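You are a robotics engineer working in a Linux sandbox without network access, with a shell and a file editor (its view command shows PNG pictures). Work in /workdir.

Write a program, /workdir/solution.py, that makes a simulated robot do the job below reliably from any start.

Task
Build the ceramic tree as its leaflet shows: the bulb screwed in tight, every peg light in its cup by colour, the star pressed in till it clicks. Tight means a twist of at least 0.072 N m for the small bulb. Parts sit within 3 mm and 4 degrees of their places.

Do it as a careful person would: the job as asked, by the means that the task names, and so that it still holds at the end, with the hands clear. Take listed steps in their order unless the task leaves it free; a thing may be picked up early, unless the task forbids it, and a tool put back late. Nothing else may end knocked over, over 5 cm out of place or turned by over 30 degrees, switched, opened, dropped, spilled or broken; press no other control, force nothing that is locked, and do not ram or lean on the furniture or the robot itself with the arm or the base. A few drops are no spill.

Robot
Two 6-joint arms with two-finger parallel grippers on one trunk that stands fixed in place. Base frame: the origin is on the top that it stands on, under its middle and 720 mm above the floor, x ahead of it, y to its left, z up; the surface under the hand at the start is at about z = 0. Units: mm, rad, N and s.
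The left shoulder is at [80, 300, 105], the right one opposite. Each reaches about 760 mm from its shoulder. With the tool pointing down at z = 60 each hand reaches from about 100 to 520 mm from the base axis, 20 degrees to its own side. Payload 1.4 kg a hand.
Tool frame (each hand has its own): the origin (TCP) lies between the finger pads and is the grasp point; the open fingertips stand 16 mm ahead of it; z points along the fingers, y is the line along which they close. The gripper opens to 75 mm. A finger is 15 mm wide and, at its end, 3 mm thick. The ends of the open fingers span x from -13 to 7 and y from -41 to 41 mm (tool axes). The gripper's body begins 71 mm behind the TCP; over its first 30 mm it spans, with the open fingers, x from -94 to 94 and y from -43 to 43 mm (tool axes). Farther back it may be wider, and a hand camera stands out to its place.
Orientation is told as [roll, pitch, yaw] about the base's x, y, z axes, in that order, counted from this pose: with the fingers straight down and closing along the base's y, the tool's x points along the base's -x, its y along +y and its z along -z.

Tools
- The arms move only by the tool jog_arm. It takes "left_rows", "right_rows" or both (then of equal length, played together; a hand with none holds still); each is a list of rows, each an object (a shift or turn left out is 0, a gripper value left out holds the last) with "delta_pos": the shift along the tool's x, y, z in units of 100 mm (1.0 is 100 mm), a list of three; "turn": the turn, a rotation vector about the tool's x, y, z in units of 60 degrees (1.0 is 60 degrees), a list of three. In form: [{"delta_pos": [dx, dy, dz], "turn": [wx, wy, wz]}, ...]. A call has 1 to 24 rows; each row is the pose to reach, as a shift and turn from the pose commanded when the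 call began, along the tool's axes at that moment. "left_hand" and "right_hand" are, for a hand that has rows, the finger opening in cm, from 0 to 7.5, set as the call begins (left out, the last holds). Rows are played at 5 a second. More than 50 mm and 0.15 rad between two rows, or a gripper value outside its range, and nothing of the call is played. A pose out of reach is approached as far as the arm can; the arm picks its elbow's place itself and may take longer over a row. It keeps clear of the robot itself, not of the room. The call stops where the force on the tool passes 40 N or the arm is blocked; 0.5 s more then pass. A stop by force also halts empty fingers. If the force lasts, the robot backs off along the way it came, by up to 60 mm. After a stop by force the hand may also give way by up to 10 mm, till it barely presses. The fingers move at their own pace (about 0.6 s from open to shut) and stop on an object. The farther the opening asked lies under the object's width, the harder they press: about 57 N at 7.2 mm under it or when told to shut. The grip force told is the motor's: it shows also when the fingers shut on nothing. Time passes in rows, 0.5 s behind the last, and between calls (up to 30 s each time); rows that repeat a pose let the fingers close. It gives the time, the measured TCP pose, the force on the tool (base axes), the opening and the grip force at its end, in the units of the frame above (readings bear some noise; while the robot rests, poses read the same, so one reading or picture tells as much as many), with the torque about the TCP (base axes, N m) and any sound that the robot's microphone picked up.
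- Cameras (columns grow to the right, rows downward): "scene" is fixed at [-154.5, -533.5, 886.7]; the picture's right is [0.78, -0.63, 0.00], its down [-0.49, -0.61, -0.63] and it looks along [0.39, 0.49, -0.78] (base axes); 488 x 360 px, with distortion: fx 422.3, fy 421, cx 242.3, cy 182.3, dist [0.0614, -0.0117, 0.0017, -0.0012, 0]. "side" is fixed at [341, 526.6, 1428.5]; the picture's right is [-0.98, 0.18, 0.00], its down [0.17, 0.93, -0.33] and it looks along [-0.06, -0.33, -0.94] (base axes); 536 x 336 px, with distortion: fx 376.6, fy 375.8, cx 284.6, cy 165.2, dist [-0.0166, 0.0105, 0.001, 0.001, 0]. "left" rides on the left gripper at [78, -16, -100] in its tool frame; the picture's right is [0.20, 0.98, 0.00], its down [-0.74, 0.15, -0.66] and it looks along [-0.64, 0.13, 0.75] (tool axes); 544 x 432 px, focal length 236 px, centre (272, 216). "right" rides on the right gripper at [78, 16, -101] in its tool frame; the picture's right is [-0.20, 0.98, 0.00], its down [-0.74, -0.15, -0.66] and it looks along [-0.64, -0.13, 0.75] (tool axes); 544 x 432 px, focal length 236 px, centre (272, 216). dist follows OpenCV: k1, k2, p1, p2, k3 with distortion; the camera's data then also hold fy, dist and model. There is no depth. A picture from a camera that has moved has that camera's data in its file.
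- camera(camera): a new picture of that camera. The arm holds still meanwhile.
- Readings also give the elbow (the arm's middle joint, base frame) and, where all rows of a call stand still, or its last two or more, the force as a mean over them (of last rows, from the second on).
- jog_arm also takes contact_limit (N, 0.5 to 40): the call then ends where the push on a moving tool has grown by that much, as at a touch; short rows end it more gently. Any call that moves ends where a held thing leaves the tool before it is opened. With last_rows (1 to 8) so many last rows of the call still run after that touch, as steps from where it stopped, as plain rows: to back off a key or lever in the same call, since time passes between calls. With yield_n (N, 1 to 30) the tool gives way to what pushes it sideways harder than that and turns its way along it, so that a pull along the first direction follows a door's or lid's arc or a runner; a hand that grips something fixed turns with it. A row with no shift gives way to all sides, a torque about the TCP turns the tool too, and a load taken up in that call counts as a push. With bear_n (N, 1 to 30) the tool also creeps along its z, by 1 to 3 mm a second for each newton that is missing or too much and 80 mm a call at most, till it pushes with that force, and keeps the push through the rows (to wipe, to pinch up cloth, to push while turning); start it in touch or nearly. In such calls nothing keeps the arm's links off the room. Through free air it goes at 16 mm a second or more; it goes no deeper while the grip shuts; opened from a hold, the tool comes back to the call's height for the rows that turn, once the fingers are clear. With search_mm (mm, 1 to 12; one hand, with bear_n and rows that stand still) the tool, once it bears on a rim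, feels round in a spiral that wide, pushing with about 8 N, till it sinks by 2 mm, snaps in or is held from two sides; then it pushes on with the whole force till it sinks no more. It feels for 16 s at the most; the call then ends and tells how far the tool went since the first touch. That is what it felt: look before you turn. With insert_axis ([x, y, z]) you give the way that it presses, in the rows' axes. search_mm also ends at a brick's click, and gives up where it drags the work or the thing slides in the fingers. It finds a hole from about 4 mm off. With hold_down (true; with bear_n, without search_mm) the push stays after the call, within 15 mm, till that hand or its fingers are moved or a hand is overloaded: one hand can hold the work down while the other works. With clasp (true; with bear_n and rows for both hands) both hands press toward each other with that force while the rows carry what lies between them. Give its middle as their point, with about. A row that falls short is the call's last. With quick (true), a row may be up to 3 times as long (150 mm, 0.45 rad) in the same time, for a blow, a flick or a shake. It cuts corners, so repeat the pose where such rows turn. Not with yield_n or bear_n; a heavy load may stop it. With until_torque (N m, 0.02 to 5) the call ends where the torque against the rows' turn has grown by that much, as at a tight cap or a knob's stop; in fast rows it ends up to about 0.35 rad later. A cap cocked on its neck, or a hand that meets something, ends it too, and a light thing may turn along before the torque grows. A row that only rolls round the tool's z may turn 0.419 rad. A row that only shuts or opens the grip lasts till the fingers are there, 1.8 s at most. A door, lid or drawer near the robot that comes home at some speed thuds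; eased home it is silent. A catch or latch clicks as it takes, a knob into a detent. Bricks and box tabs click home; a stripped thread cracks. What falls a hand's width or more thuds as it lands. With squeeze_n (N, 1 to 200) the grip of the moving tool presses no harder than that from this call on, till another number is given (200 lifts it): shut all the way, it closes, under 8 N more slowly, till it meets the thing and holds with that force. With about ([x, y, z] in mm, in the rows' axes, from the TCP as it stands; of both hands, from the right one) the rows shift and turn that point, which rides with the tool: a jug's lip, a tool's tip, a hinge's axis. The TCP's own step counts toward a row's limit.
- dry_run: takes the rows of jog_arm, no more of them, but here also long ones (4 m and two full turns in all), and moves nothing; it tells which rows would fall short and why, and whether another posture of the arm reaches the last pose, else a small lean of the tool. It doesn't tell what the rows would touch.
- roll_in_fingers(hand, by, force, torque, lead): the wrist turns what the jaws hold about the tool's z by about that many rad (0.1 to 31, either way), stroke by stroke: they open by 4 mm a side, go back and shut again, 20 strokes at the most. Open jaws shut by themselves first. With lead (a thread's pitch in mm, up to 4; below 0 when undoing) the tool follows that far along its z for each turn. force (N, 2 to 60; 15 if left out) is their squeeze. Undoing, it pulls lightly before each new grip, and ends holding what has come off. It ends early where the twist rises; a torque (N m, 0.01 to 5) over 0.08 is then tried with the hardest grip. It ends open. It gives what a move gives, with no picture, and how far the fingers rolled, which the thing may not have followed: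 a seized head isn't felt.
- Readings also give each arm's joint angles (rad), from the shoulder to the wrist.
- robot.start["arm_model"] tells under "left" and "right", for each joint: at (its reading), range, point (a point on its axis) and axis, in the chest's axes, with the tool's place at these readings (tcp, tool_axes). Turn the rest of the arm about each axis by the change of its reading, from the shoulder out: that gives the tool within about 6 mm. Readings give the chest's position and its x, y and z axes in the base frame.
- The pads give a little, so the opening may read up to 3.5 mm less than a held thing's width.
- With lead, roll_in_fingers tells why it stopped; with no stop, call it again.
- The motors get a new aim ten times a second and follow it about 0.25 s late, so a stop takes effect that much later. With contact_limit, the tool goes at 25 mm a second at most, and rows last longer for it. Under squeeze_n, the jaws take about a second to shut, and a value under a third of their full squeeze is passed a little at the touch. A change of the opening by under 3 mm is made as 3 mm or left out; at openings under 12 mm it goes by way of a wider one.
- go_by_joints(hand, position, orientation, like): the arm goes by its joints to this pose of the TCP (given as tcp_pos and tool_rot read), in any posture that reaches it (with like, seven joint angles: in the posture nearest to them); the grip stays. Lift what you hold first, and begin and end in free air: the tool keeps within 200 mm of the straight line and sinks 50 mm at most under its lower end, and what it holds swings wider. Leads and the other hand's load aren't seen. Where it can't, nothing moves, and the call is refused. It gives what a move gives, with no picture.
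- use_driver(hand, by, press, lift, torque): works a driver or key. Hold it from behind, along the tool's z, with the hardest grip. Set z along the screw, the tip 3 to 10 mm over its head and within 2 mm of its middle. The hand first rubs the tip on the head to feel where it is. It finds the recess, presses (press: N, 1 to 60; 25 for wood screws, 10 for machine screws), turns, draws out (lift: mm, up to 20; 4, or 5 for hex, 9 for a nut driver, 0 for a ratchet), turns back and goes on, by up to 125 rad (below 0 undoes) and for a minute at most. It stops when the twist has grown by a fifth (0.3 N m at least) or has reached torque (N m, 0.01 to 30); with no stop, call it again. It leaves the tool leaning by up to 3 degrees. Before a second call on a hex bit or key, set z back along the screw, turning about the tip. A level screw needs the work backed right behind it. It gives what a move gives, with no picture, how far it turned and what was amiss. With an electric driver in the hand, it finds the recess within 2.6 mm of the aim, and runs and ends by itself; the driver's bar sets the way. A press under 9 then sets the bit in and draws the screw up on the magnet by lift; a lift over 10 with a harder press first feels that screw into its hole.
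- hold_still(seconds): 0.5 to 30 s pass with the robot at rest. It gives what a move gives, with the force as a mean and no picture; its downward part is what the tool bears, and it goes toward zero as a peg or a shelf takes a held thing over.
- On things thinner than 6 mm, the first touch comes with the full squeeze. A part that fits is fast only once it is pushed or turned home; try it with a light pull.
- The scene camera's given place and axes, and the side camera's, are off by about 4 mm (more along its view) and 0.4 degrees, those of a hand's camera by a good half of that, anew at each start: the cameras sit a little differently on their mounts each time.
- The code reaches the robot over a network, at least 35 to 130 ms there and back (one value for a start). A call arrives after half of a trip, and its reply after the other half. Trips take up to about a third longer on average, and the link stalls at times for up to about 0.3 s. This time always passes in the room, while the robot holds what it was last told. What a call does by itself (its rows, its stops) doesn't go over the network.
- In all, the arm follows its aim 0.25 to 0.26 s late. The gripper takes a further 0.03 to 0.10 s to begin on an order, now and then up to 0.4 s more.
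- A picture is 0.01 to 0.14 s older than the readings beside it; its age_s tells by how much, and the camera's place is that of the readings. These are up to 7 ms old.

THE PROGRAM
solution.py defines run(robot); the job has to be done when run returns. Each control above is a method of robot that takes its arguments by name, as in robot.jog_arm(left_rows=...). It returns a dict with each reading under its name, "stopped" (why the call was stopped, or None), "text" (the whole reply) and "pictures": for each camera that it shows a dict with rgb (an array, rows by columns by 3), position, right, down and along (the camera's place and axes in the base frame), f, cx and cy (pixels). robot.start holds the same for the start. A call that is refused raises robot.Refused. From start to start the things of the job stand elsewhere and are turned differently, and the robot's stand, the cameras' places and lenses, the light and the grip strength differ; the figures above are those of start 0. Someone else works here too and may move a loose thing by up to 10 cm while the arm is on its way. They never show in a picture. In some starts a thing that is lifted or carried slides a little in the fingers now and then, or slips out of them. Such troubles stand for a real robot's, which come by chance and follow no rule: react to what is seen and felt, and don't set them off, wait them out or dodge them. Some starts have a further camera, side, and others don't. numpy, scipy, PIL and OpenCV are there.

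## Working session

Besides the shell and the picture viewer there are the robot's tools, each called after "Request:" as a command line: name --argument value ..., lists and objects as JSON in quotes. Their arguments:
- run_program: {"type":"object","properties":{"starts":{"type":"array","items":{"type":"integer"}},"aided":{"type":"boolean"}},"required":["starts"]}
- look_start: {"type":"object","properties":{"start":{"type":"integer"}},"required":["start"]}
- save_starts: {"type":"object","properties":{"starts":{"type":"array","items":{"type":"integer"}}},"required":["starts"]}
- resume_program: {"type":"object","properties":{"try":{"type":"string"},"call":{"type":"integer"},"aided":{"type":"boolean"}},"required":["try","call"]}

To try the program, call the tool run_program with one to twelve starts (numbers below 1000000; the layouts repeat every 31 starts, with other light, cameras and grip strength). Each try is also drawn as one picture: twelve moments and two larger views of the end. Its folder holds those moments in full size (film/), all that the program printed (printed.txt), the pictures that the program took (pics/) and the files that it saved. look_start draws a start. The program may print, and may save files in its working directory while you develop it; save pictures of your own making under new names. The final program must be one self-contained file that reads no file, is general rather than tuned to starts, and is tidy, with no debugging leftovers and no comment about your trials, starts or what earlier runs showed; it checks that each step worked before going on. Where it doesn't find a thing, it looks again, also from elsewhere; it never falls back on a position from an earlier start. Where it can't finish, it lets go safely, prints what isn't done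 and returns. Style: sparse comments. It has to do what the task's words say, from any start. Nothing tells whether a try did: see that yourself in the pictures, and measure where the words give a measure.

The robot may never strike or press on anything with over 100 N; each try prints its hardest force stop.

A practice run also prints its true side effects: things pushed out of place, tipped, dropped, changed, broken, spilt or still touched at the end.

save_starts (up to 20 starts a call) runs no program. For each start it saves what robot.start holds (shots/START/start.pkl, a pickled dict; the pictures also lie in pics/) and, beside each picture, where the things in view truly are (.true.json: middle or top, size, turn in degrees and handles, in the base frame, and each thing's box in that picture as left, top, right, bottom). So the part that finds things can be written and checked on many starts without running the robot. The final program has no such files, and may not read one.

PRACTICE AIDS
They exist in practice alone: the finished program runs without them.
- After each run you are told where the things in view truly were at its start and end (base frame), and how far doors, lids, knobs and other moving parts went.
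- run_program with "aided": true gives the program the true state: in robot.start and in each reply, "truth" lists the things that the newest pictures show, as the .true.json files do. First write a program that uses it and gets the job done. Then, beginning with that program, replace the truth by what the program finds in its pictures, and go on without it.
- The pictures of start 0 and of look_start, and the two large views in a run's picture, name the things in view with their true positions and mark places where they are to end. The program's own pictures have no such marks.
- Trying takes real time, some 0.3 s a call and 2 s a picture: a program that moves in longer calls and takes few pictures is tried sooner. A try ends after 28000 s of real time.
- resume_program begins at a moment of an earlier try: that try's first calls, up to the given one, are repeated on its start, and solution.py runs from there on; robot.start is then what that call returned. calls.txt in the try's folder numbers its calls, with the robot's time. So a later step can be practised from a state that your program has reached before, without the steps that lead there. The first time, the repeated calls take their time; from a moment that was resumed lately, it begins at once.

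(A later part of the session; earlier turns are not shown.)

```bash
cd /workdir; cat src/10_geom* src/20_sight* src/30_shapes*
```

```text
"""Builds the ceramic tree: bulb, three tiers with their peg lights, star.

Lengths are in mm, angles in rad. A pose is a pair (position, rotation matrix).
"""
import contextlib
import copy
import itertools

import cv2
import numpy as np
from scipy.optimize import least_squares, linear_sum_assignment
from scipy.sparse.csgraph import dijkstra
from scipy.spatial.transform import Rotation

EX, EY, UP = np.eye(3)
DOWNWARD = np.diag([-1.0, 1.0, -1.0])
rad = np.radians
norm = np.linalg.norm


class Trouble(Exception):
    """A step didn't work out."""


# ---------------------------------------------------------------- geometry

def unit(v):
    return v / (norm(v, axis=-1, keepdims=True) + 1e-12)


def rot(w):
    return Rotation.from_rotvec(w).as_matrix()


def rotvec(R):
    return Rotation.from_matrix(R).as_rotvec()


def spin(axis, a):
    """Rotations about a coordinate axis, for any array of angles."""
    a = np.asarray(a, float)
    i, j = (axis + 1) % 3, (axis + 2) % 3
    R = np.zeros(a.shape + (3, 3))
    R[..., axis, axis] = 1
    R[..., i, i] = R[..., j, j] = np.cos(a)
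    R[..., j, i] = np.sin(a)
    R[..., i, j] = -R[..., j, i]
    return R


def apply(R, v):
    return (R @ np.asarray(v, float)[..., None])[..., 0]


def compose(a, b):
    return a[0] + apply(a[1], b[0]), a[1] @ b[1]


def invert(a):
    Rt = np.swapaxes(a[1], -1, -2)
    return -apply(Rt, a[0]), Rt


def shifted(pose, d):
    return pose[0] + d, pose[1]


def nudged(pose, twist):
    return pose[0] + twist[:3], rot(twist[3:]) @ pose[1]


def gap(a, b):
    """The twist that takes pose b to pose a."""
    return np.r_[a[0] - b[0], rotvec(a[1] @ b[1].T)]


def carry(d):
    """Maps a twist about one point to the same twist about a point d away."""
    A = np.eye(6)
    A[:3, 3:] = np.cross(np.eye(3), d).T
    return A


def standing(p, yaw=0.0):
    return np.array(p, float), spin(2, yaw)


def pointing(axis):
    """A frame whose z is the given axis and whose y is level."""
    return spin(2, np.arctan2(axis[1], axis[0])) @ spin(1, np.arccos(np.clip(axis[2], -1, 1)))


def angle(a, b=UP):
    return np.arccos(np.clip(a @ b, -1, 1))


def heading(a):
    return np.stack([np.cos(a), np.sin(a), 0 * np.asarray(a)], -1)


# ---------------------------------------------------------------- kinematics

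LINKS = np.array([[20, 0, 0], [0, 0, 264], [-60, 0, 245], [0, 0, 74], [0, 0, 0], [44, 0, 166.3]])
AXES = (2, 1, 1, 1, 0, 2)
LOWEST = np.array([-2.2, -1.535, 0.4, -1.535, -1.535, -2.059])
HIGHEST = np.array([2.2, 2.059, 3.054, 1.535, 1.535, 2.059])


def chain(base, q):
    """The points of the six joints and the TCP, and the six link frames."""
    points, frames, R = [base + 0 * q[..., :3]], [], np.eye(3)
    for j in range(6):
        R = R @ spin(AXES[j], q[..., j])
        frames.append(R)
        points.append(points[-1] + R @ LINKS[j])
    return points, frames


def forward(base, q):
    points, frames = chain(base, q)
    return points[6], frames[5]


def jacobian(base, q):
    points, frames = chain(base, q)
    axes = np.array([R[:, a] for R, a in zip(frames, AXES)])
    return np.vstack([np.cross(axes, points[6] - np.array(points[:6])).T, axes.T])


def inverse(base, pose):
    """Elbow-up joint angles; nan where the pose is too far."""
    wrist = pose[0] - pose[1] @ LINKS[5] - base
    swing = np.arctan2(wrist[..., 1], wrist[..., 0])
    M = spin(2, -swing) @ pose[1]
    pitch = np.arctan2(M[..., 0, 2], M[..., 2, 2]) % (2 * np.pi)
    r = np.hypot(wrist[..., 0], wrist[..., 1]) - LINKS[0, 0] - LINKS[3, 2] * np.sin(pitch)
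    z = wrist[..., 2] - LINKS[3, 2] * np.cos(pitch)
    upper, fore = norm(LINKS[1]), norm(LINKS[2])
    c = (r * r + z * z - upper ** 2 - fore ** 2) / (2 * upper * fore)
    bend = np.arccos(np.where(np.abs(c) <= 1, c, np.nan))
    shoulder = np.arctan2(r, z) - np.arctan2(fore * np.sin(bend), upper + fore * np.cos(bend))
    elbow = bend - np.arctan2(LINKS[2, 0], LINKS[2, 2])
    return np.stack([swing, shoulder, elbow, pitch - shoulder - elbow,
                     -np.arcsin(np.clip(M[..., 1, 2], -1, 1)), np.arctan2(M[..., 1, 0], M[..., 1, 1])], -1)


def leeway(q):
    """How far the joints are from their ends; -1 where there is no solution."""
    return np.nan_to_num(np.minimum(q - LOWEST, HIGHEST - q).min(-1), nan=-1.0)


def weight_torque(base, q):
    """The torque (N m) that the arm's own weight puts on each joint."""
    P, frames = chain(base, q)
    masses = (0, 1.4, 1.0, 0.45, 0.4, 0.8)
    middles = [P[1], (P[1] + P[2]) / 2, (P[2] + P[3]) / 2, (P[3] + P[4]) / 2,
               P[4] + 20 * frames[4][..., 2], P[6] - frames[5] @ np.array([30.0, 0, 95])]
    torques = []
    for j in range(6):
        lever = sum(m * (c - P[j]) for m, c in zip(masses[j:], middles[j:])) * 9.81e-3
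        axis = frames[j][..., AXES[j]]
        torques.append(axis[..., 1] * lever[..., 0] - axis[..., 0] * lever[..., 1])
    return np.stack(torques, -1)


# ---------------------------------------------------------------- pictures

WOOD, TABLE, PALE, CREAM, GREY, DARK, DIM, GREEN, RED, ORANGE, RUST, YELLOW, BLUE, SEEN = (1 << k for k in range(14))
EDGE_NOISE = 0.5


def classify(rgb, gripper):
    """Colour classes as bits. The gripper's grey is the reference for cast and brightness."""
    r, g, b = np.moveaxis(np.log(cv2.GaussianBlur(rgb, (0, 0), 0.7) + 4) - np.log(gripper + 4), -1, 0)
    warm, green, light = r - b, g - (r + b) / 2, (r + g + b) / 3
    hue, yellow = green - 0.33 * warm, g - b
    classes = {
        WOOD: (warm > 0.33) & (warm < 0.9) & (green > -0.1) & (green < 0.17),
        TABLE: (warm < -0.04) & (warm > -0.4) & (abs(green - 0.04) < 0.08) & (light > 0.1),
        PALE: (abs(warm - 0.13) < 0.22) & (abs(green - 0.03) < 0.12) & (light > 0.65),
        CREAM: ((abs(yellow - 0.16) < 0.11) & (green + 0.2 * yellow > 0.048)
                & (abs(green - 0.075) < 0.05) & (light > -0.2)),
        GREY: (abs(warm) < 0.3) & (abs(green) < 0.12) & (light <= 0.65),
        DARK: (light < 0.45) & (abs(warm) < 0.3) & (abs(green) < 0.15),
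        DIM: light < -0.05,
        GREEN: (green > 0.2) & (warm < 0.45) & (warm > -0.7),
        RED: (warm > 0.6) & (green < -0.19),
        ORANGE: (warm > 0.98) & (green > -0.15) & (hue < -0.17) & (light > -0.2),
        RUST: (warm > 0.95) & (green > -0.3) & (hue < -0.17) & (light <= -0.2),
        YELLOW: (warm > 0.75) & (green > 0.2) & (hue > -0.12),
        BLUE: (warm < -0.45) & (green < 0.15),
    }
    return sum(bit * mask.astype('u2') for bit, mask in classes.items()) | SEEN


def sample(image, pixels, how=cv2.INTER_NEAREST):
    return cv2.remap(image, np.clip(pixels, -9, 9999).astype('f4'), None, how)


def curve(points, inside, outside, size=np.inf):
    """Edge rows (point, tangent, colours, size) of a loop that runs anticlockwise as it is seen."""
    tangents = unit(np.roll(points, -1, 0) - np.roll(points, 1, 0))
    return np.c_[points, tangents, np.tile([inside, outside, size], (len(points), 1))]


def circle(radius, z, count, middle=(0, 0, 0)):
    return radius * heading(np.arange(count) * 2 * np.pi / count) + z * UP + middle


def gripper_pieces(opening):
    """Corners of the two fingers and the body, in the tool's frame."""
    sections = ((16, -6, 3), (0, -20, 6), (-20, -40, 11), (-40, -65, 20), (-56, -94, 32))
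    finger = np.array([(x, opening / 2 + y, z) for z, back, thick in sections for x in (back, 6) for y in (0, thick)])
    return finger, finger * [1, -1, 1], np.array(list(itertools.product((-94, 8), (-46, 46), (-55, -115))))


class View:
    """A hand camera's picture, and the arm's state when it was taken."""

    def __init__(self, picture, arm, state):
        self.rgb = picture['rgb'].astype('f4')
        self.classes = classify(self.rgb, arm.grey)
        self.f, self.centre = picture['f'], (np.array(self.classes.shape[::-1]) - 1) / 2
        self.arm, self.state, self.opening = arm, state, arm.width
        self.hide(gripper_pieces(self.opening))
        self.eye = arm.eye(state)

    def hide(self, pieces):
        self.eye, region = self.arm.camera_mount(), np.zeros(self.classes.shape, 'u1')
        for piece in pieces:
            cv2.fillConvexPoly(region, cv2.convexHull(self.project(piece).astype('i4')), 1)
        grey = cv2.dilate(region, np.ones((15, 15))) & (self.classes & (GREY | DARK) > 0)
        grey = cv2.morphologyEx(grey, cv2.MORPH_OPEN, np.ones((3, 3))) | cv2.erode(region, np.ones((25, 25)))
        self.labels = np.where(cv2.dilate(grey, np.ones((3, 3))) > 0, 0, self.classes)

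    def from_tool(self):
        """The picture in the tool's frame, with the finger behind a held part as mere background."""
        view, pieces = copy.copy(self), gripper_pieces(self.opening)
        view.hide([pieces[self.arm.sign > 0], pieces[2]])
        return view

    def project(self, points):
        c = (points - self.eye[0]) @ self.eye[1]
        return np.where(c[..., 2:] > 20, self.centre + self.f * c[..., :2] / np.maximum(c[..., 2:], 20), -1e4)

    def ground(self, pixel, z):
        """Where a pixel's ray meets a level plane."""
        ray = self.eye[1] @ np.r_[(pixel - self.centre) / self.f, 1]
        return self.eye[0] + ray * (z - self.eye[0][2]) / min(ray[2], -1e-3)

    def colours(self, points):
        return sample(self.labels, self.project(points))

    def match(self, edges, pose, reach):
        """Pairs edge rows with the picture's edges within reach (px) that part the right colours."""
        points = pose[0] + edges[:, :3] @ pose[1].T
        pixels = self.project(points)
        keep = (abs(pixels - self.centre) < self.centre + reach - 4).all(1)
        keep &= edges[:, 8] * self.f > reach * norm(points - self.eye[0], axis=1)
        if not keep.any():
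            return np.zeros((0, 7))
        edges, points, pixels = edges[keep], points[keep], pixels[keep]
        along = unit(self.project(points + 0.1 * edges[:, 3:6] @ pose[1].T) - pixels)
        out = along[:, ::-1] * [-1, 1]
        steps = np.arange(-reach - 3, reach + 3.1, 0.5)
        lines = pixels[:, None] + steps[:, None] * out[:, None]
        rgb = sum(sample(self.rgb, lines + k * along[:, None], cv2.INTER_CUBIC) for k in (-0.6, 0.6)) / 2
        slope = norm(rgb[:, 3:-7] + rgb[:, 4:-6] - rgb[:, 6:-4] - rgb[:, 7:-3], axis=2) / 3
        before, at, after = slope[:, :-2], slope[:, 1:-1], slope[:, 2:]
        labels = sample(self.labels, lines)
        inside, outside = (labels & edges[:, k:k + 1].astype('u2') > 0 for k in (6, 7))
        outside &= ~inside
        good = (at >= before) & (at > after) & (at > 4) & (labels[:, :-12] & labels[:, 12:] & SEEN > 0)
        good &= (inside[:, 3:-9] | inside[:, 1:-11]) & (outside[:, 9:-3] | outside[:, 11:-1])
        best = (good * at / (1 + (steps[6:-6] / reach) ** 2)).argmax(1)
        pick = np.arange(len(best)), best
        peak = (before[pick] - after[pick]) / np.minimum(before[pick] - 2 * at[pick] + after[pick], -1e-6)
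        found = pixels + (steps[6:-6][best] + peak / 4)[:, None] * out
        return np.c_[edges[:, :3], (found - self.centre) / self.f, out][good[pick]]

    def misses(self, pairs, pose):
        """Each pair's miss in px, and its slopes by a twist of the pose."""
        levers, out = pairs[:, :3] @ pose[1].T, pairs[:, 5:]
        c = (pose[0] + levers - self.eye[0]) @ self.eye[1]
        flat = c[:, :2] / c[:, 2:]
        slopes = (np.c_[out, -(out * flat).sum(1)] * self.f / c[:, 2:]) @ self.eye[1].T
        return self.f * ((flat - pairs[:, 3:5]) * out).sum(1), np.c_[slopes, np.cross(levers, slopes)]

    def equations(self, pairs, pose, tolerance):
        miss, J = self.misses(pairs, pose)
        weights = 1 / ((1 + (miss / tolerance) ** 2) * EDGE_NOISE) ** 2
        return J.T @ (J * weights[:, None]), J.T @ (weights * miss)


def tolerances(reach):
    return [max(0.45, reach / k) for k in (1.5, 3, 5)]


def fit(shape, guess, views, doubt, reaches=(5, 3, 2)):
    """Refines a pose by the shape's edges. The columns of doubt are the twists that it may be off by."""
    prior, pose = np.linalg.inv(doubt @ doubt.T), guess
    for reach in reaches:
        found = [(view, view.match(shape.edges(view, pose), pose, reach)) for view in views]
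        for tolerance in tolerances(reach):
            H, g = prior, prior @ gap(pose, guess)
            for view, pairs in found:
                Hk, gk = view.equations(pairs, pose, tolerance)
                H, g = H + Hk, g + gk
            pose = nudged(pose, -np.linalg.solve(H, g))
    return pose


def agreement(shape, pose, view, slack=1.0):
    """How many of the shape's edge points show where they should, and how many are in view."""
    edges = shape.edges(view, pose)
    miss = view.misses(view.match(edges, pose, 2), pose)[0]
    visible = view.colours(pose[0] + edges[None, :, :3] @ pose[1].T) > 0 if len(edges) else 0
    return np.array([np.sum(abs(miss) < slack), np.sum(visible)])


# ---------------------------------------------------------------- shapes

BOARD_TOP = 10.0
CUP = 7.2  # a cup's outer radius


def lathe(profile):
    return np.vstack([circle(r, z, 28) for r, z in profile])


def outline(pieces, view, pose):
    """Edge rows on the silhouette of convex pieces, each given as (corners, colour)."""
    hulls, rows = [], [np.zeros((0, 9))]
    for corners, colour in pieces:
        pixels = view.project(pose[0] + corners @ pose[1].T).astype('f4')
        if abs(pixels).max() > 1500:
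            continue
        order = cv2.convexHull(pixels, clockwise=True, returnPoints=False)[:, 0]
        hulls.append(pixels[order])
        loop = corners[np.r_[order, order[0]]]
        marks = np.r_[0, np.cumsum(norm(np.roll(hulls[-1], -1, 0) - hulls[-1], axis=1))]
        at = np.arange(0.5, marks[-1], 1.5)
        points = np.stack([np.interp(at, marks, c) for c in loop.T], 1)
        tangents = unit(np.diff(loop, axis=0))[np.searchsorted(marks, at) - 1]
        rows.append(np.c_[points, tangents, np.tile([colour, SEEN, np.inf], (len(at), 1))])
    for k in range(len(hulls)):
        pixels = view.project(pose[0] + rows[k + 1][:, :3] @ pose[1].T)
        for hull in hulls[:k] + hulls[k + 1:]:
            out = unit(np.roll(hull, -1, 0) - hull)[:, ::-1] * [-1, 1]
            clear = ((pixels[:, None] - hull) * out).sum(2).max(1) > 1.2
            rows[k + 1], pixels = rows[k + 1][clear], pixels[clear]
    return np.vstack(rows)


class Box:
    def __init__(self, *half):
        self.half = np.array(half, float)
        self.reach = norm(self.half)

    def distance(self, points):
        d = abs(points) - self.half
        return norm(np.maximum(d, 0), axis=-1) + np.minimum(d.max(-1), 0)


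class Board(Box):
    """A wooden board with a rack of peg holes."""

    def __init__(self, half, holes):
        super().__init__(*half, BOARD_TOP)
        self.holes = np.array(holes, float)

    def edges(self, view, pose):
        eye = (view.eye[0] - pose[0]) @ pose[1]
        rows = [curve(circle(3.15, 21, 10, (*hole, 0)), DIM, WOOD, 3) for hole in self.holes]
        for k in range(4):
            out, along = heading(k * np.pi / 2), heading((k + 1) * np.pi / 2)
            wide, long = self.half[k % 2], self.half[1 - k % 2]
            z = 1.8 if eye @ out > wide else BOARD_TOP - 0.5
            points = wide * out + np.arange(9 - long, long - 6, 6)[:, None] * along + z * UP
            rows.append(curve(points, WOOD, TABLE)[1:-1])
        return np.vstack(rows)


class Round:
    """A shape turned about z, from its profile of (radius, z)."""

    def __init__(self, profile):
        self.height = profile[-1][1]
        self.profile = np.array([(0, profile[0][1]), *profile, (0, self.height)], float)
        self.reach, self.radius = norm(self.profile, axis=1).max(), self.profile[:, 0].max()

    def distance(self, points):
        r, z = np.hypot(points[:, 0], points[:, 1]), points[:, 2]
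        offsets, sides = np.c_[r, z][:, None] - self.profile[:-1], np.diff(self.profile, axis=0)
        along = np.clip((offsets * sides).sum(-1) / (sides * sides).sum(-1), 0, 1)
        inside = r < np.interp(z, self.profile[1:-1, 1], self.profile[1:-1, 0], -1, -1)
        return norm(offsets - along[..., None] * sides, axis=-1).min(1) * np.where(inside, -1, 1)


class Stand(Round):
    def __init__(self):
        super().__init__([(50, 0), (50, 8), (39, 30), (28, 30.3), (28, 46)])
        self.ring = lathe([(28.07, 30.3), (28.07, 42.4), (26.1, 44.4)])

    def edges(self, view, pose):
        return np.vstack([outline([(self.ring, PALE)], view, pose),
                          curve(circle(22.75, 44.4, 60), DARK | DIM | GREY, PALE)])


# A part's origin is at its foot. It is gripped at the height waist, where it is width wide, with the
# fingertips above shoulder. It looks the same after 1 / turns of a full turn.

class Lamp(Round):
    turns, weight = 36, 0.0

    def __init__(self, name, colour, stem, glass, middle, waist, squeeze):
        super().__init__(stem + glass)
        self.name, self.colour, self.middle, self.waist, self.squeeze = name, colour, middle, waist, squeeze
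        self.shades = colour | RUST * (colour == ORANGE)
        self.stem_shades = PALE | GREY if colour == CREAM else self.shades
        self.width = self.narrowest = 2 * self.radius
        self.shoulder = stem[-1][1] + 2
        self.stem, self.body = lathe(stem), [lathe(glass)]
        self.spheres = np.array([(0, 0, z, self.width / 2 + 1) for z in np.linspace(5, self.height - 5, 4)])

    def edges(self, view, pose):
        return outline([(self.body[0], self.shades), (self.stem, self.stem_shades)], view, pose)


class Bundle:
    """Stands in for a lying lamp that is gripped from any side, even by its ends."""
    turns, shoulder = 36, 1.5

    def __init__(self, lamp, width):
        self.width, self.radius, self.narrowest, self.waist = width, width / 2, lamp.width, lamp.radius


class Star(Box):
    """The star, as it is gripped by its faces or, when it lies flat, by two of its tips."""
    name, colour, turns, weight = 'star', YELLOW, 2, 0.0
    middle, shoulder, height, squeeze = 36.1, 24.0, 60.5, 40

    def __init__(self, closing, waist, width):
        super().__init__(24, 6, 30)
        self.closing, self.waist, self.width, self.narrowest = closing, waist, width, width
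        self.reach, self.radius = 66, 18
        self.body = [lathe([(2.2, 0), (3, 0.8), (3, 12)]), lathe([(4.5, 12), (4.5, 24)])]
        for k in range(5):
            turns = (k + np.array([-0.5, 0, 0.5])) * 2 * np.pi / 5
            kite = [(r * np.sin(a), r * np.cos(a)) for r, a in zip((12.1, 24.4, 12.1), turns)] + [(0, 0)]
            self.body.append(np.array([(x, y, self.middle + z) for x, z in kite for y in (-5.2, 5.2)]))
        self.spheres = np.array([(0, 0, self.middle, 25), (0, 0, 6, 7)])

    def distance(self, points):
        return super().distance(points - 30 * UP)

    def edges(self, view, pose):
        return outline([(piece, self.colour) for piece in self.body], view, pose)


class Tier(Round):
    """A green cone with a scalloped white rim, a neck, and cups for peg lights."""
    colour, middle, squeeze = GREEN, 20, 25

    def __init__(self, name, rim, scallop, shoulder, neck, cups):
        outer = 1.07 * rim
        super().__init__([(outer, 0), (outer, 6), shoulder, (neck[0], shoulder[1] + 0.1), neck])
        self.name, self.rim, self.weight = name, rim, (rim / 65) ** 2
        self.width = self.narrowest = 2 * neck[0]
        self.waist, self.shoulder = neck[1] - 6, shoulder[1] + 1.5
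        self.turns, self.ring, self.brim = cups
        self.cups = circle(self.ring, self.brim, self.turns)
        self.cup = Round([(CUP, 0), (CUP, self.brim)])
        self.lips = np.array([circle(5.3, -0.5, 8, cup) for cup in self.cups])
        self.body = [lathe([(rim - scallop / 2, 5), shoulder]), lathe([(neck[0], shoulder[1]), neck])]
        self.neck = lathe([(neck[0], shoulder[1]), (neck[0], neck[1] - 1.5), (neck[0] - 1.5, neck[1])])
        a = (np.arange(168) + 0.5) * 2 * np.pi / 168
        lobes = curve((rim - scallop * (1 - abs(np.cos(6 * a))))[:, None] * heading(a) + 5.2 * UP, GREEN, PALE)
        self.lobes, self.slope = lobes[abs(np.cos(6 * a)) > 0.2], (rim - shoulder[0]) / (shoulder[1] - 5)
        rings = [circle(r, 10, 1 + int(r / 2.2)) for r in np.arange(outer - 10, 0, -22)]
        self.spheres = np.array([(*p, 12) for p in np.vstack(rings)] + [(0, 0, 35, shoulder[0] + 5)])

    def distance(self, points):
        sector = 2 * np.pi / self.turns
        nearest = np.round(np.arctan2(points[:, 1], points[:, 0]) / sector) * sector
        return np.minimum(super().distance(points), self.cup.distance(points - self.ring * heading(nearest)))

    def edges(self, view, pose):
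        eye = (view.eye[0] - pose[0]) @ pose[1]
        normals = unit(self.lobes[:, :3] * [1, 1, 0]) + self.slope * UP
        rows = [self.lobes[((eye - self.lobes[:, :3]) * normals).sum(1) > 0], outline([(self.neck, GREEN)], view, pose)]
        for cup in self.cups:
            sight = unit(eye - cup)
            if self.distance(cup + np.arange(12, 80, 8)[:, None] * sight).min() < 0:
                continue
            if sight[2] > 0.3:
                rows.append(curve(circle(3.0, -1.2, 12, cup), GREY | DARK | DIM, PALE, 3))
            if sight[2] < 0.85:
                rows += [[*cup + way * CUP * unit(np.cross(UP, sight)) - z * UP, *way * UP, PALE | GREY, GREEN, CUP]
                         for way in (-1, 1) for z in np.linspace(2, 11, 7)]
        return np.vstack(rows)


WORK_BOARD = Board((155, 225), [(-85, 40 * k - 30) for k in range(6)])
PARTS_BOARD = Board((150, 150), [(-100, 125 - 40 * k) for k in range(7)])
STAND, STAR, STAR_TIPS = Stand(), Star(EY, 38.0, 10.4), Star(EX, 43.6, 46.4)
BULB = Lamp('bulb', CREAM, [(3, 0), (5.2, 2.3), (5.2, 12)],
            [(8.7, 12.5), (11, 19.7), (11.2, 32.5), (8.2, 43), (3, 49.5)], 29, 29, 15)
RED_PEG, YELLOW_PEG, BLUE_PEG, ORANGE_PEG = (
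    Lamp(f'{name} peg light', colour, [(1.5, 0), (2.45, 1.3), (2.5, 9)],
         [(5.85, 9.1), (6.1, 14), (6.25, 19.3), (4, 26.5), (1, 33)], 18.5, 20, 10)
    for name, colour in (('red', RED), ('yellow', YELLOW), ('blue', BLUE), ('orange', ORANGE)))
LARGE = Tier('large tier', 91.67, 11.0, (31, 50), (23.7, 66), (6, 84.0, 21.4))
MEDIUM = Tier('medium tier', 68.12, 8.08, (24, 48), (17.8, 62), (4, 58.7, 24.6))
SMALL = Tier('small tier', 43.91, 5.0, (11.5, 52), (10.8, 66), (3, 33.7, 30.6))

# The leaflet: each tier, its height and turn on the stand, and its lights.
LEAFLET = ((LARGE, 30, -90, (RED_PEG, YELLOW_PEG) * 3), (MEDIUM, 80, -60, (BLUE_PEG,) * 4),
           (SMALL, 126, -90, (ORANGE_PEG,) * 3))
PEG_STEM, STAR_STEM, COLLAR = 9.0, 12.0, 16.0
BULB_LOOSE, BULB_HOME = 41.0, 33.0  # the height of its foot in the stand
TIGHT = 0.072  # N m
PARTS = [BULB, STAR] + [shape for tier, *_, pegs in LEAFLET for shape in (tier, *pegs)]
```

```bash
cd /workdir; cat src/35_room* src/40_calib* src/45_find*
```

```text
# ---------------------------------------------------------------- the room

FAR = 40.0  # clearances are only told apart below this
HOVER, STAR_LIFT = 30.0, 20.0
GRIPS = spin(2, rad(np.arange(0, 360, 10))[:, None]) @ spin(1, rad(np.arange(-90, 91, 7.5))) @ DOWNWARD
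VERTICAL = 12  # the tilt, among GRIPS, that runs along the part's axis


class Thing:
    def __init__(self, shape, pose, seat=None):
        self.shape, self.pose, self.seat = shape, pose, seat
        self.lost = self.sure = False  # not where it was; seen well enough to be gripped
        self.snags = np.zeros((2, *GRIPS.shape[:2]))  # by arm and grip, a cost for those that failed on it

    def point(self, z):
        return self.pose[0] + z * self.pose[1][:, 2]


class Seat:
    """A place for a part, depth deep in a host or, with no host, in the open. It is clear at the height lift."""

    def __init__(self, host, place, depth=3.0, lift=HOVER):
        self.host, self.place, self.depth, self.lift = host, place, depth, lift

    def pose(self):
        return compose(self.host.pose, self.place) if self.host else self.place


def hand_spheres(opening, sign):
    """Spheres (x, y, z, radius) in the tool's frame that cover fingers, body and camera."""
    spheres = []
    for z in (14.3, 11, 6.5, 1, -6, -14, -23, -33, -44, -55):
        r = np.interp(z, (-58, -40, -20, 0, 16), (28, 20, 11, 6, 3)) / 2
        back = np.interp(z, (-52, -40, -30, 0, 16), (-94, -65, -50, -20, -6))
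        for x in np.linspace(back + r, 6 - r, 4 if z > 0 else 5):
            spheres += [(x, side * (opening / 2 + r), z, r) for side in (-1, 1)]
    spheres += [(x, y, z, 19) for x in (-79, -56, -33, -10) for y in (-28, 0, 28) for z in (-70, -95)]
    spheres += [(-44, 0, -125, 36), (90, -16 * sign, -114, 23), (55, -10 * sign, -115, 12), (25, 0, -115, 12)]
    return np.array(spheres)


def arm_spheres(arm, q, hand):
    """Middles and radii of the hand's spheres, then of wrist, forearm and, last, three on the upper arm."""
    P, frames = chain(0, arm.bent(q))
    limbs = [P[4], P[3]] + [P[2] + u * (P[3] - P[2]) for u in (0, 0.25, 0.5, 0.75)]
    limbs += [P[1] + u * (P[2] - P[1]) for u in (0.25, 0.5, 0.75)]
    in_hand = P[6][..., None, :] + hand[:, :3] @ np.swapaxes(frames[5], -1, -2)
    middles = np.concatenate([in_hand, np.stack(limbs, -2)], -2)
    return arm.footing()[0] + middles @ arm.footing()[1].T, np.r_[hand[:, 3], 55, 45, 55, 40, 38, 38, 36, 36, 36]


def own_gap(arm, q):
    """How far the hand keeps from where the robot stops it short of its arm's foot and upper arm."""
    P, frames = chain(0, q)
    hand = np.array([(-8, 0, 3, 35), (-26, 0, -59, 59), (-63, 0, -70, 56),
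                     (85, -18 * arm.sign, -109, 27), (-47, 0, -149, 40)])
    middles = P[6][..., None, None, :] + apply(frames[5][..., None, None, :, :], hand[:, None, :3])
    foot = np.array([(6, y, -68) for y in (-80, -40, 0, 40, 80)])
    upper = P[1][..., None, None, :] + apply(frames[1][..., None, None, :, :], np.outer(range(4), (-5, 0, 39)))
    gaps = np.concatenate([norm(middles - foot, axis=-1) - 25, norm(middles - upper, axis=-1) - 38], -1)
    return (gaps - hand[:, 3:]).min((-1, -2)) - 10


class Room:
    """What stands on the table, and how close an arm comes to it."""

    def __init__(self, arms, boards):
        self.arms, self.boards, self.parts = arms, boards, []
        self.built = {}  # the seats on the tree, and the shape that each takes
        self.mirages = []  # places where a close look showed no part after all
        work, spare = boards
        self.stand = Thing(STAND, compose(work.pose, standing([-60, -158, BOARD_TOP])))
        self.leaflet = Thing(Box(30, 255, 290), compose(work.pose, (np.array([220.0, -241, 0]), spin(1, rad(20)))))
        self.table = Thing(Box(407, 628, 100), compose(work.pose, standing([-12, -236, -100])))
        self.furniture = [self.stand, Thing(Box(66, 66, 10), self.stand.pose), self.leaflet,
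                          Thing(Round([(60, 0), (60, 900)]), standing([0, 0, 0]))]
        racks_and_holders = [(work, (-85, 70), (12, 112, 21)), (spare, (-100, 5), (12, 132, 21)),
                             (spare, (-20, -70), (14, 14, 24.5)), (spare, (60, -70), (10, 10, 24))]
        walls_and_cupboards = [(work, (445, -240), (50, 900, 900)), (work, (180, 580), (300, 200, 230)),
                               (work, (170, -1100), (300, 200, 900))]
        for board, middle, half in racks_and_holders + walls_and_cupboards:
            self.furniture.append(Thing(Box(*half), compose(board.pose, standing([*middle, 0]))))
        for arm in arms:
            foot = standing(arm.footing()[0] * [1, 1, 0])
            self.furniture += [Thing(Box(37, 101, 20), foot), Thing(Round([(45, 0), (45, 150)]), foot)]
        self.fixed = [*boards, *self.furniture, self.table]
        self.racks = [Seat(board, standing([*hole, 12]), PEG_STEM) for board in boards for hole in board.shape.holes]
        self.holders = {BULB: [Seat(spare, standing([-20, -70, 12]), 12.5)],
                        STAR: [Seat(spare, standing([60, -70, 12], a), STAR_STEM, STAR_LIFT)
                               for a in rad([90, 135, 0, 45])]}

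    def floor(self, point):
        return BOARD_TOP * any(all(abs((point - b.pose[0]) @ b.pose[1])[:2] < b.shape.half[:2]) for b in self.boards)

    def on_table(self, point):
        beneath = point * [1, 1, 0] - 100 * UP
        return self.gap_at(beneath, [self.table]) < -12 and self.gap_at(point, [self.leaflet]) > -15

    def off_tree(self, point):
        """How far a point lies outside the ground that the tree will cover."""
        return norm((point - self.stand.pose[0])[:2]) - LARGE.radius

    def stores(self, shape):
        """The empty racks or holder for a part."""
        seats = self.holders.get(shape, self.racks * isinstance(shape, Lamp))
        return [seat for seat in seats if self.filling(seat) is None]

    def empty_seats(self, shape):
        return [seat for seat, wanted in self.built.items() if wanted is shape and self.filling(seat) is None]

    def filling(self, seat):
        return next((part for part in self.parts if part.seat is seat and not part.lost), None)

    def known(self, shape):
        return [part for part in self.parts if part.shape is shape and not part.lost]

    def enter(self, part):
        """Notes a part that was found; it stands for the nearest lost one of its shape."""
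        def apart(other):
            return norm(other.point(part.shape.middle) - part.point(part.shape.middle))

        lost = [other for other in self.parts if other.shape is part.shape and other.lost]
        ghost = min(lost, key=apart, default=None)
        if ghost and apart(ghost) < 15:
            ghost.pose, ghost.seat, ghost.lost = part.pose, part.seat, False
        else:
            self.parts = [other for other in self.parts if other is not ghost] + [part]

    def distances(self, middles, radii, things):
        """The gap between the spheres and each of the things."""
        gaps = np.full(middles.shape[:-2] + (len(things),), FAR)
        for k, thing in enumerate(things):
            offsets = middles - thing.pose[0]
            near = np.einsum('...i,...i', offsets, offsets) < (thing.shape.reach + radii + FAR) ** 2
            if near.any():
                d = np.full(near.shape, np.inf)
                d[near] = thing.shape.distance(offsets[near] @ thing.pose[1])
                gaps[..., k] = np.minimum((d - radii).min(-1), FAR)
        return gaps

    def gap_at(self, points, things):
        points = np.reshape(points, (-1, 3))
        return self.distances(points, np.zeros(len(points)), things).min(initial=FAR)

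    def clearances(self, arm, q, hand):
        """The arm's gaps to the things, to the other arm, parked, and to itself."""
        middles, radii = arm_spheres(arm, q, hand)
        other = self.arms[arm is self.arms[0]]
        others, sizes = arm_spheres(other, mirrored(PARKED, other), hand_spheres(40, other.sign)[::4])
        big = np.r_[np.flatnonzero(radii[:-9] > 11.5)[::-2], -9:-3]
        across = norm(middles[..., big, None, :] - others, axis=-1) - radii[big, None] - sizes - 45
        gaps = self.distances(middles[..., :-3, :], radii[:-3], self.fixed + self.parts)
        return np.concatenate([gaps, np.minimum(np.stack([across.min((-1, -2)), own_gap(arm, q)], -1), FAR)], -1)

    def in_sight(self, eye, point, skip=None):
        ray = point + np.arange(14, min(250, norm(eye - point)), 5)[:, None] * unit(eye - point)
        others = [thing for thing in self.fixed + self.parts if thing is not skip and not thing.lost]
        return self.gap_at(ray, others) > 1


# ---------------------------------------------------------------- calibration

STIFFNESS = np.array([80.0, 80, 80, 10, 10, 10])  # N m / rad
# An arm's errors: twist of its base, joint offsets, give per N m, play, twist of its camera.
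ARM_USUAL = np.r_[np.zeros(12), 0.001, 0.0005, 0.0004, 0.0057, 0.0096, 0.005, -0.001, np.zeros(11)]
ARM_DOUBT = np.r_[12, 12, 4, [0.02] * 3, [0.04] * 6, [0.0004] * 3, [0.002] * 3,
                  0.001, [0.0005] * 5, [2] * 3, [0.004] * 3]
BOARD_DOUBT = np.array([40, 40, 0.01, 1e-5, 1e-5, 0.1])
VIEW_DOUBT = np.array([0.3, 0.3, 0.3, 0.001, 0.001, 0.001])


class Linkage:
    """Where an arm's tool and camera truly are at given joint readings."""

    def __init__(self, base, mount):
        self.base, self.mount = base, mount
        self.errors = ARM_USUAL

    def footing(self):
        return self.base + self.errors[:3], rot(self.errors[3:6])

    def causes(self, q, strain=0.0, play=0.0):
        return np.stack(np.broadcast_arrays(1.0, weight_torque(self.base, q) - STIFFNESS * strain, play), -2)

    def bent(self, q, *load):
        return q + (self.causes(q, *load) * self.errors[6:24].reshape(3, 6)).sum(-2)

    def tool(self, q, *load):
        return compose(self.footing(), forward(0, self.bent(q, *load)))

    def joints(self, pose):
        """The readings at which the tool truly has this pose."""
        bent = inverse(0, compose(invert(self.footing()), pose))
        q = bent
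        for _ in range(2):
            q = q + bent - self.bent(q)
        return q

    def camera_mount(self):
        return nudged(self.mount, self.errors[24:])

    def eye(self, state):
        return compose(self.tool(*state), self.camera_mount())

    def eye_slopes(self, state):
        (p, R), eye = self.tool(*state), self.eye(state)[0]
        J = carry(eye - p) @ np.kron(np.eye(2), self.footing()[1]) @ jacobian(0, self.bent(*state))
        return np.hstack([carry(eye - self.footing()[0]), *(J * c for c in self.causes(*state)),
                          np.kron(np.eye(2), R)])


class Calibration:
    """Learns both arms' errors and the boards' places from the boards' edges."""

    def __init__(self, arms, boards):
        self.arms, self.boards = arms, boards
        self.guesses = [board.pose for board in boards]
        self.information = np.diag(np.r_[np.tile(ARM_DOUBT, 2), np.tile(BOARD_DOUBT, 2)] ** -2.0)
        self.values = np.r_[ARM_USUAL, ARM_USUAL, np.zeros(12)]
        n = len(ARM_DOUBT)
        self.slots = {arms[0]: slice(0, n), arms[1]: slice(n, 2 * n),
                      boards[0]: slice(2 * n, 2 * n + 6), boards[1]: slice(2 * n + 6, 2 * n + 12)}

    def adopt(self, x, views):
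        n = len(self.values)
        self.values = x[:n].copy()
        for arm in self.arms:
            arm.errors = self.values[self.slots[arm]]
        for board, guess in zip(self.boards, self.guesses):
            board.pose = nudged(guess, x[self.slots[board]])
        for view, own in zip(views, x[n:].reshape(-1, 6)):
            view.eye = nudged(view.arm.eye(view.state), own)

    def learn(self, views, reaches):
        """Returns the share of the edges found that agree with the result."""
        n = len(self.values)
        first = np.r_[self.values, np.zeros(6 * len(views))]
        prior = np.diag(np.r_[np.zeros(n), np.tile(VIEW_DOUBT, len(views)) ** -2.0])
        prior[:n, :n] = self.information
        x = first.copy()
        for reach in reaches:
            found = [(k, view, board, view.match(board.shape.edges(view, board.pose), board.pose, reach))
                     for k, view in enumerate(views) for board in self.boards]
            found = [item for item in found if len(item[3]) >= 8]
            for tolerance in tolerances(reach):
                H, g = prior.copy(), prior @ (x - first)
                slopes = [view.arm.eye_slopes(view.state) for view in views]
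                for k, view, board, pairs in found:
                    lever = -carry(board.pose[0] - view.eye[0])
                    B = np.zeros((6, len(x)))
                    B[:, self.slots[board]] = np.eye(6)
                    B[:, self.slots[view.arm]] = lever @ slopes[k]
                    B[:, n + 6 * k:n + 6 * k + 6] = lever
                    Hk, gk = view.equations(pairs, board.pose, tolerance)
                    H += B.T @ Hk @ B
                    g += B.T @ gk
                x -= np.linalg.solve(H, g)
                self.adopt(x, views)
        self.information = H[:n, :n] - H[:n, n:] @ np.linalg.solve(H[n:, n:], H[n:, :n])
        misses = [view.misses(pairs, board.pose)[0] for _, view, board, pairs in found]
        return np.mean(abs(np.concatenate(misses + [[9]])) < 0.7)

    def fix_boards(self):
        self.information[-12:, -12:] += 1e4 * np.diag(np.tile([1, 1, 1, 1e4, 1e4, 1e4], 2))


# ---------------------------------------------------------------- finding parts

def likeness(shape, pose, view):
    """How well a part's silhouette overlaps its colour in a picture, and the share of it in view."""
    middle = pose[0] + shape.middle * pose[1][:, 2]
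    distance = norm(middle - view.eye[0])
    if distance > 520 + 3 * shape.radius or (abs(view.project(middle) - view.centre) > view.centre + 60).any():
        return 0.0, 0.0
    hulls = [view.project(pose[0] + piece @ pose[1].T) for piece in shape.body]
    corners, pad = np.vstack(hulls), int((0.4 * shape.radius + 2.5) * view.f / distance) + 1
    if abs(corners).max() > 1200:
        return 0.0, 0.0
    low = np.floor(corners.min(0)) - pad
    size = (corners.max(0) + pad + 2 - low).astype(int)
    mask = np.zeros(size[::-1], 'u1')
    for hull in hulls:
        hull = hull - 0.6 * unit(hull - hull.mean(0))
        cv2.fillConvexPoly(mask, cv2.convexHull(((hull - low) * 16).astype('i4')), 1, shift=4)
    labels = cv2.warpAffine(view.labels, np.c_[np.eye(2), -low], size, flags=cv2.INTER_NEAREST)
    near = cv2.distanceTransform(1 - mask, cv2.DIST_L2, 3) <= pad
    colour = near & (labels & shape.colour > 0)
    seen = (mask > 0) & (labels > 0) & (colour | (labels & DIM == 0) | (labels & GREEN > 0))
    return (seen & colour).sum() / max((seen | colour).sum(), 12), seen.sum() / max(mask.sum(), 1)


def lying(shape, middle, direction):
    R = pointing(heading(direction)) @ spin(2, np.pi / 2)
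    return middle - shape.middle * R[:, 2], R


def doubt_about(shape, pose, shift, rise, tilt, turn):
    return carry(-shape.middle * pose[1][:, 2]) @ np.diag([shift, shift, rise, tilt, tilt, turn])


def right_way(shape, pose, views):
    """The given pose or, if its outline fits the pictures better, that of a lamp lying the other way round."""
    if upright(pose) or shape is STAR:
        return pose
    axis = pose[1][:, 2]
    turned = [lying(shape, pose[0] + z * axis, np.arctan2(-axis[1], -axis[0]))
              for z in (shape.middle, shape.height - shape.middle)]
    turned = [fit(shape, p, views, doubt_about(shape, p, 3, 0.4, 0.05, 0.2), (6, 4, 2, 2)) for p in turned]
    hits = np.array([sum(agreement(shape, p, view, 0.7)[0] for view in views) for p in (pose, *turned)])
    return (pose, *turned)[hits.argmax()]


def blobs(shape, view):
    """The middles of patches in a part's colour and about its size."""
    mask = (view.labels & shape.colour > 0).astype('u1')
    mask = cv2.morphologyEx(mask, cv2.MORPH_OPEN, np.ones((5, 5) if shape.radius > 10 else (2, 2)))
    _, _, stats, middles = cv2.connectedComponentsWithStats(mask)
    for area, pixel in zip(stats[1:, 4], middles[1:]):
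        point = view.ground(pixel, BOARD_TOP + shape.middle / 2)
        size = area * ((point - view.eye[0]) @ view.eye[1][:, 2] / view.f / shape.radius) ** 2
        if area > 14 and 0.6 < size < 14 and norm(point - view.eye[0]) < 560:
            yield pixel


def guesses(room, shape, view, pixel):
    """The ways in which a part could rest at a pixel, as (pose, seat)."""
    found = []
    for seat in room.stores(shape) + room.empty_seats(shape):
        middle = seat.pose()[0] + shape.middle * UP
        if norm(view.ground(pixel, middle[2]) - middle) < 12 + shape.radius:
            found.append((seat.pose(), seat))
    for floor in (0, BOARD_TOP):
        for height in [shape.middle] * (shape is not STAR) + [shape.width / 2] * (not isinstance(shape, Tier)):
            middle = view.ground(pixel, floor + height)
            if room.floor(middle) != floor or not room.on_table(middle):
                continue
            if height == shape.middle:
                found.append((standing(middle - height * UP), None))
            else:
                found += [(lying(shape, middle, a), None) for a in rad(np.arange(0, 360, 20))]
    return found


def climbed(score, shape, pose):
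    """Shifts a pose and turns it about the upright, in ever smaller steps, to raise its score."""
    best, tier = score(pose), isinstance(shape, Tier)
    for step in (0.4, 0.4, 0.2, 0.2, 0.1, 0.05)[:6 if tier else 4]:
        twists = [np.r_[step * shape.radius * heading(a), 0, 0, 0] for a in np.arange(6) * np.pi / 3]
        twists += [] if tier else [np.r_[0, 0, 0, way * step * UP] for way in (-0.8, 0.8)]
        for twist in twists:
            tried = nudged(pose, carry(-shape.middle * pose[1][:, 2]) @ twist)
            if (value := score(tried)) > best:
                best, pose = value, tried
    return pose


def fit_tier(room, tier, rough, views):
    """Tries the turns of the scalloped rim, then finds which scallops bear the cups."""
    def score(pose):
        return sum(agreement(tier, pose, view)[0] for view in views)

    def cups_seen(pose):
        labels = np.array([view.colours(pose[0] + tier.lips @ pose[1].T) for view in views])
        return np.sum(np.where(labels & (GREEN | TABLE | WOOD), -1, labels & (PALE | GREY) > 0))

    foot = rough[0] * [1, 1, 0] + max(room.floor(p) for p in circle(tier.rim / 2, 0, 8, rough[0])) * UP
    level = len({room.floor(p) for p in circle(tier.rim, 0, 12, foot)}) == 1
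    doubt = np.diag([8, 8, 0.3, 0.004, 0.004, 0.15] if level else [8, 8, 2.5, 0.07, 0.07, 0.15])
    pose = max((fit(tier, standing(foot, a), views, doubt, (16, 9, 5, 3)) for a in rad([0, 10, 20])), key=score)
    pose = max(((pose[0], pose[1] @ spin(2, k * np.pi / 6)) for k in range(12 // tier.turns)), key=cups_seen)
    return fit(tier, pose, views, doubt, (3, 2))


def credit(room, shape, pose, views, skip=None):
    """How well a part shows at a pose, in the views that have it in sight; None if none has."""
    middle, values = pose[0] + shape.middle * pose[1][:, 2], []
    for view in views:
        value, share = likeness(shape, pose, view)
        if share > (0.35 if isinstance(shape, Tier) else 0.6) and room.in_sight(view.eye[0], middle, skip):
            if isinstance(shape, Tier):
                hits, count = agreement(shape, pose, view, 1.5)
                value = min(value, hits / max(count, 30) + 0.1)
            values.append(value)
    return np.percentile(values, 60) if values else None


def find(room, shape, views):
    """Looks for the parts of one shape whose places aren't known."""
    held = [arm.held.shape for arm in room.arms if arm.held]
    missing, candidates = PARTS.count(shape) - held.count(shape) - len(room.known(shape)), []
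    spots = [(view, pixel) for view in views for pixel in blobs(shape, view)] if missing else []
    for view, pixel in sorted(spots, key=lambda s: norm(s[0].ground(s[1], 20) - s[0].eye[0])):
        taken = [part for part in room.parts if not part.lost] + [part for _, part in candidates]
        ray = np.array([view.ground(pixel, z) for z in np.arange(2, min(220, view.eye[0][2] - 20), 4)])
        options = guesses(room, shape, view, pixel)
        if not options or room.gap_at(ray, [thing for thing in taken if thing.shape.colour & shape.colour]) < 2:
            continue
        near = sorted((v for v in views if likeness(shape, options[0][0], v)[1] > 0.3 or v is view),
                      key=lambda v: norm(v.eye[0] - options[0][0][0]))[:6]

        def score(pose):
            return sum(np.prod(likeness(shape, pose, v)) for v in near)

        options = sorted(options, key=lambda option: -score(option[0]))
        options = [o for o in options if o[1]] + [o for o in options if not o[1]][:4]
        results = []
        for pose, seat in options:
            if isinstance(shape, Tier) and seat:
                pose = fit(shape, pose, near, np.diag([1.5, 1.5, 1, 0.01, 0.01, 0.06]))
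            elif isinstance(shape, Tier):
                pose = fit_tier(room, shape, climbed(score, shape, pose), near)
            elif shape is STAR and not seat:
                doubt = doubt_about(shape, pose, 4, 4, 0.3, 0.3)
                pose = fit(shape, climbed(score, shape, pose), near, doubt, (9, 6, 4, 2))
            elif not seat:
                doubt = doubt_about(shape, pose, 3, 0.4, 0.05, 0.02 if upright(pose) else 0.3)
                pose = fit(shape, climbed(score, shape, pose), near, doubt, (4, 2, 2))
            results.append((score(pose) * (1.08 if seat else 1), Thing(shape, pose, seat)))
        part = max(results, key=lambda result: result[0])[1]
        part.pose = right_way(shape, part.pose, near)
        middle = part.point(shape.middle)
        free = part.seat or room.gap_at(middle, taken + room.fixed) > 2
        free = free and all(norm(middle - spot) > 20 for spot in room.mirages)
        if free and (value := credit(room, shape, part.pose, near) or 0) > 0.5:
            candidates.append((value + 0.02 * score(part.pose), part))
    for _, part in sorted(candidates, key=lambda c: -c[0])[:missing]:
        room.enter(part)
```

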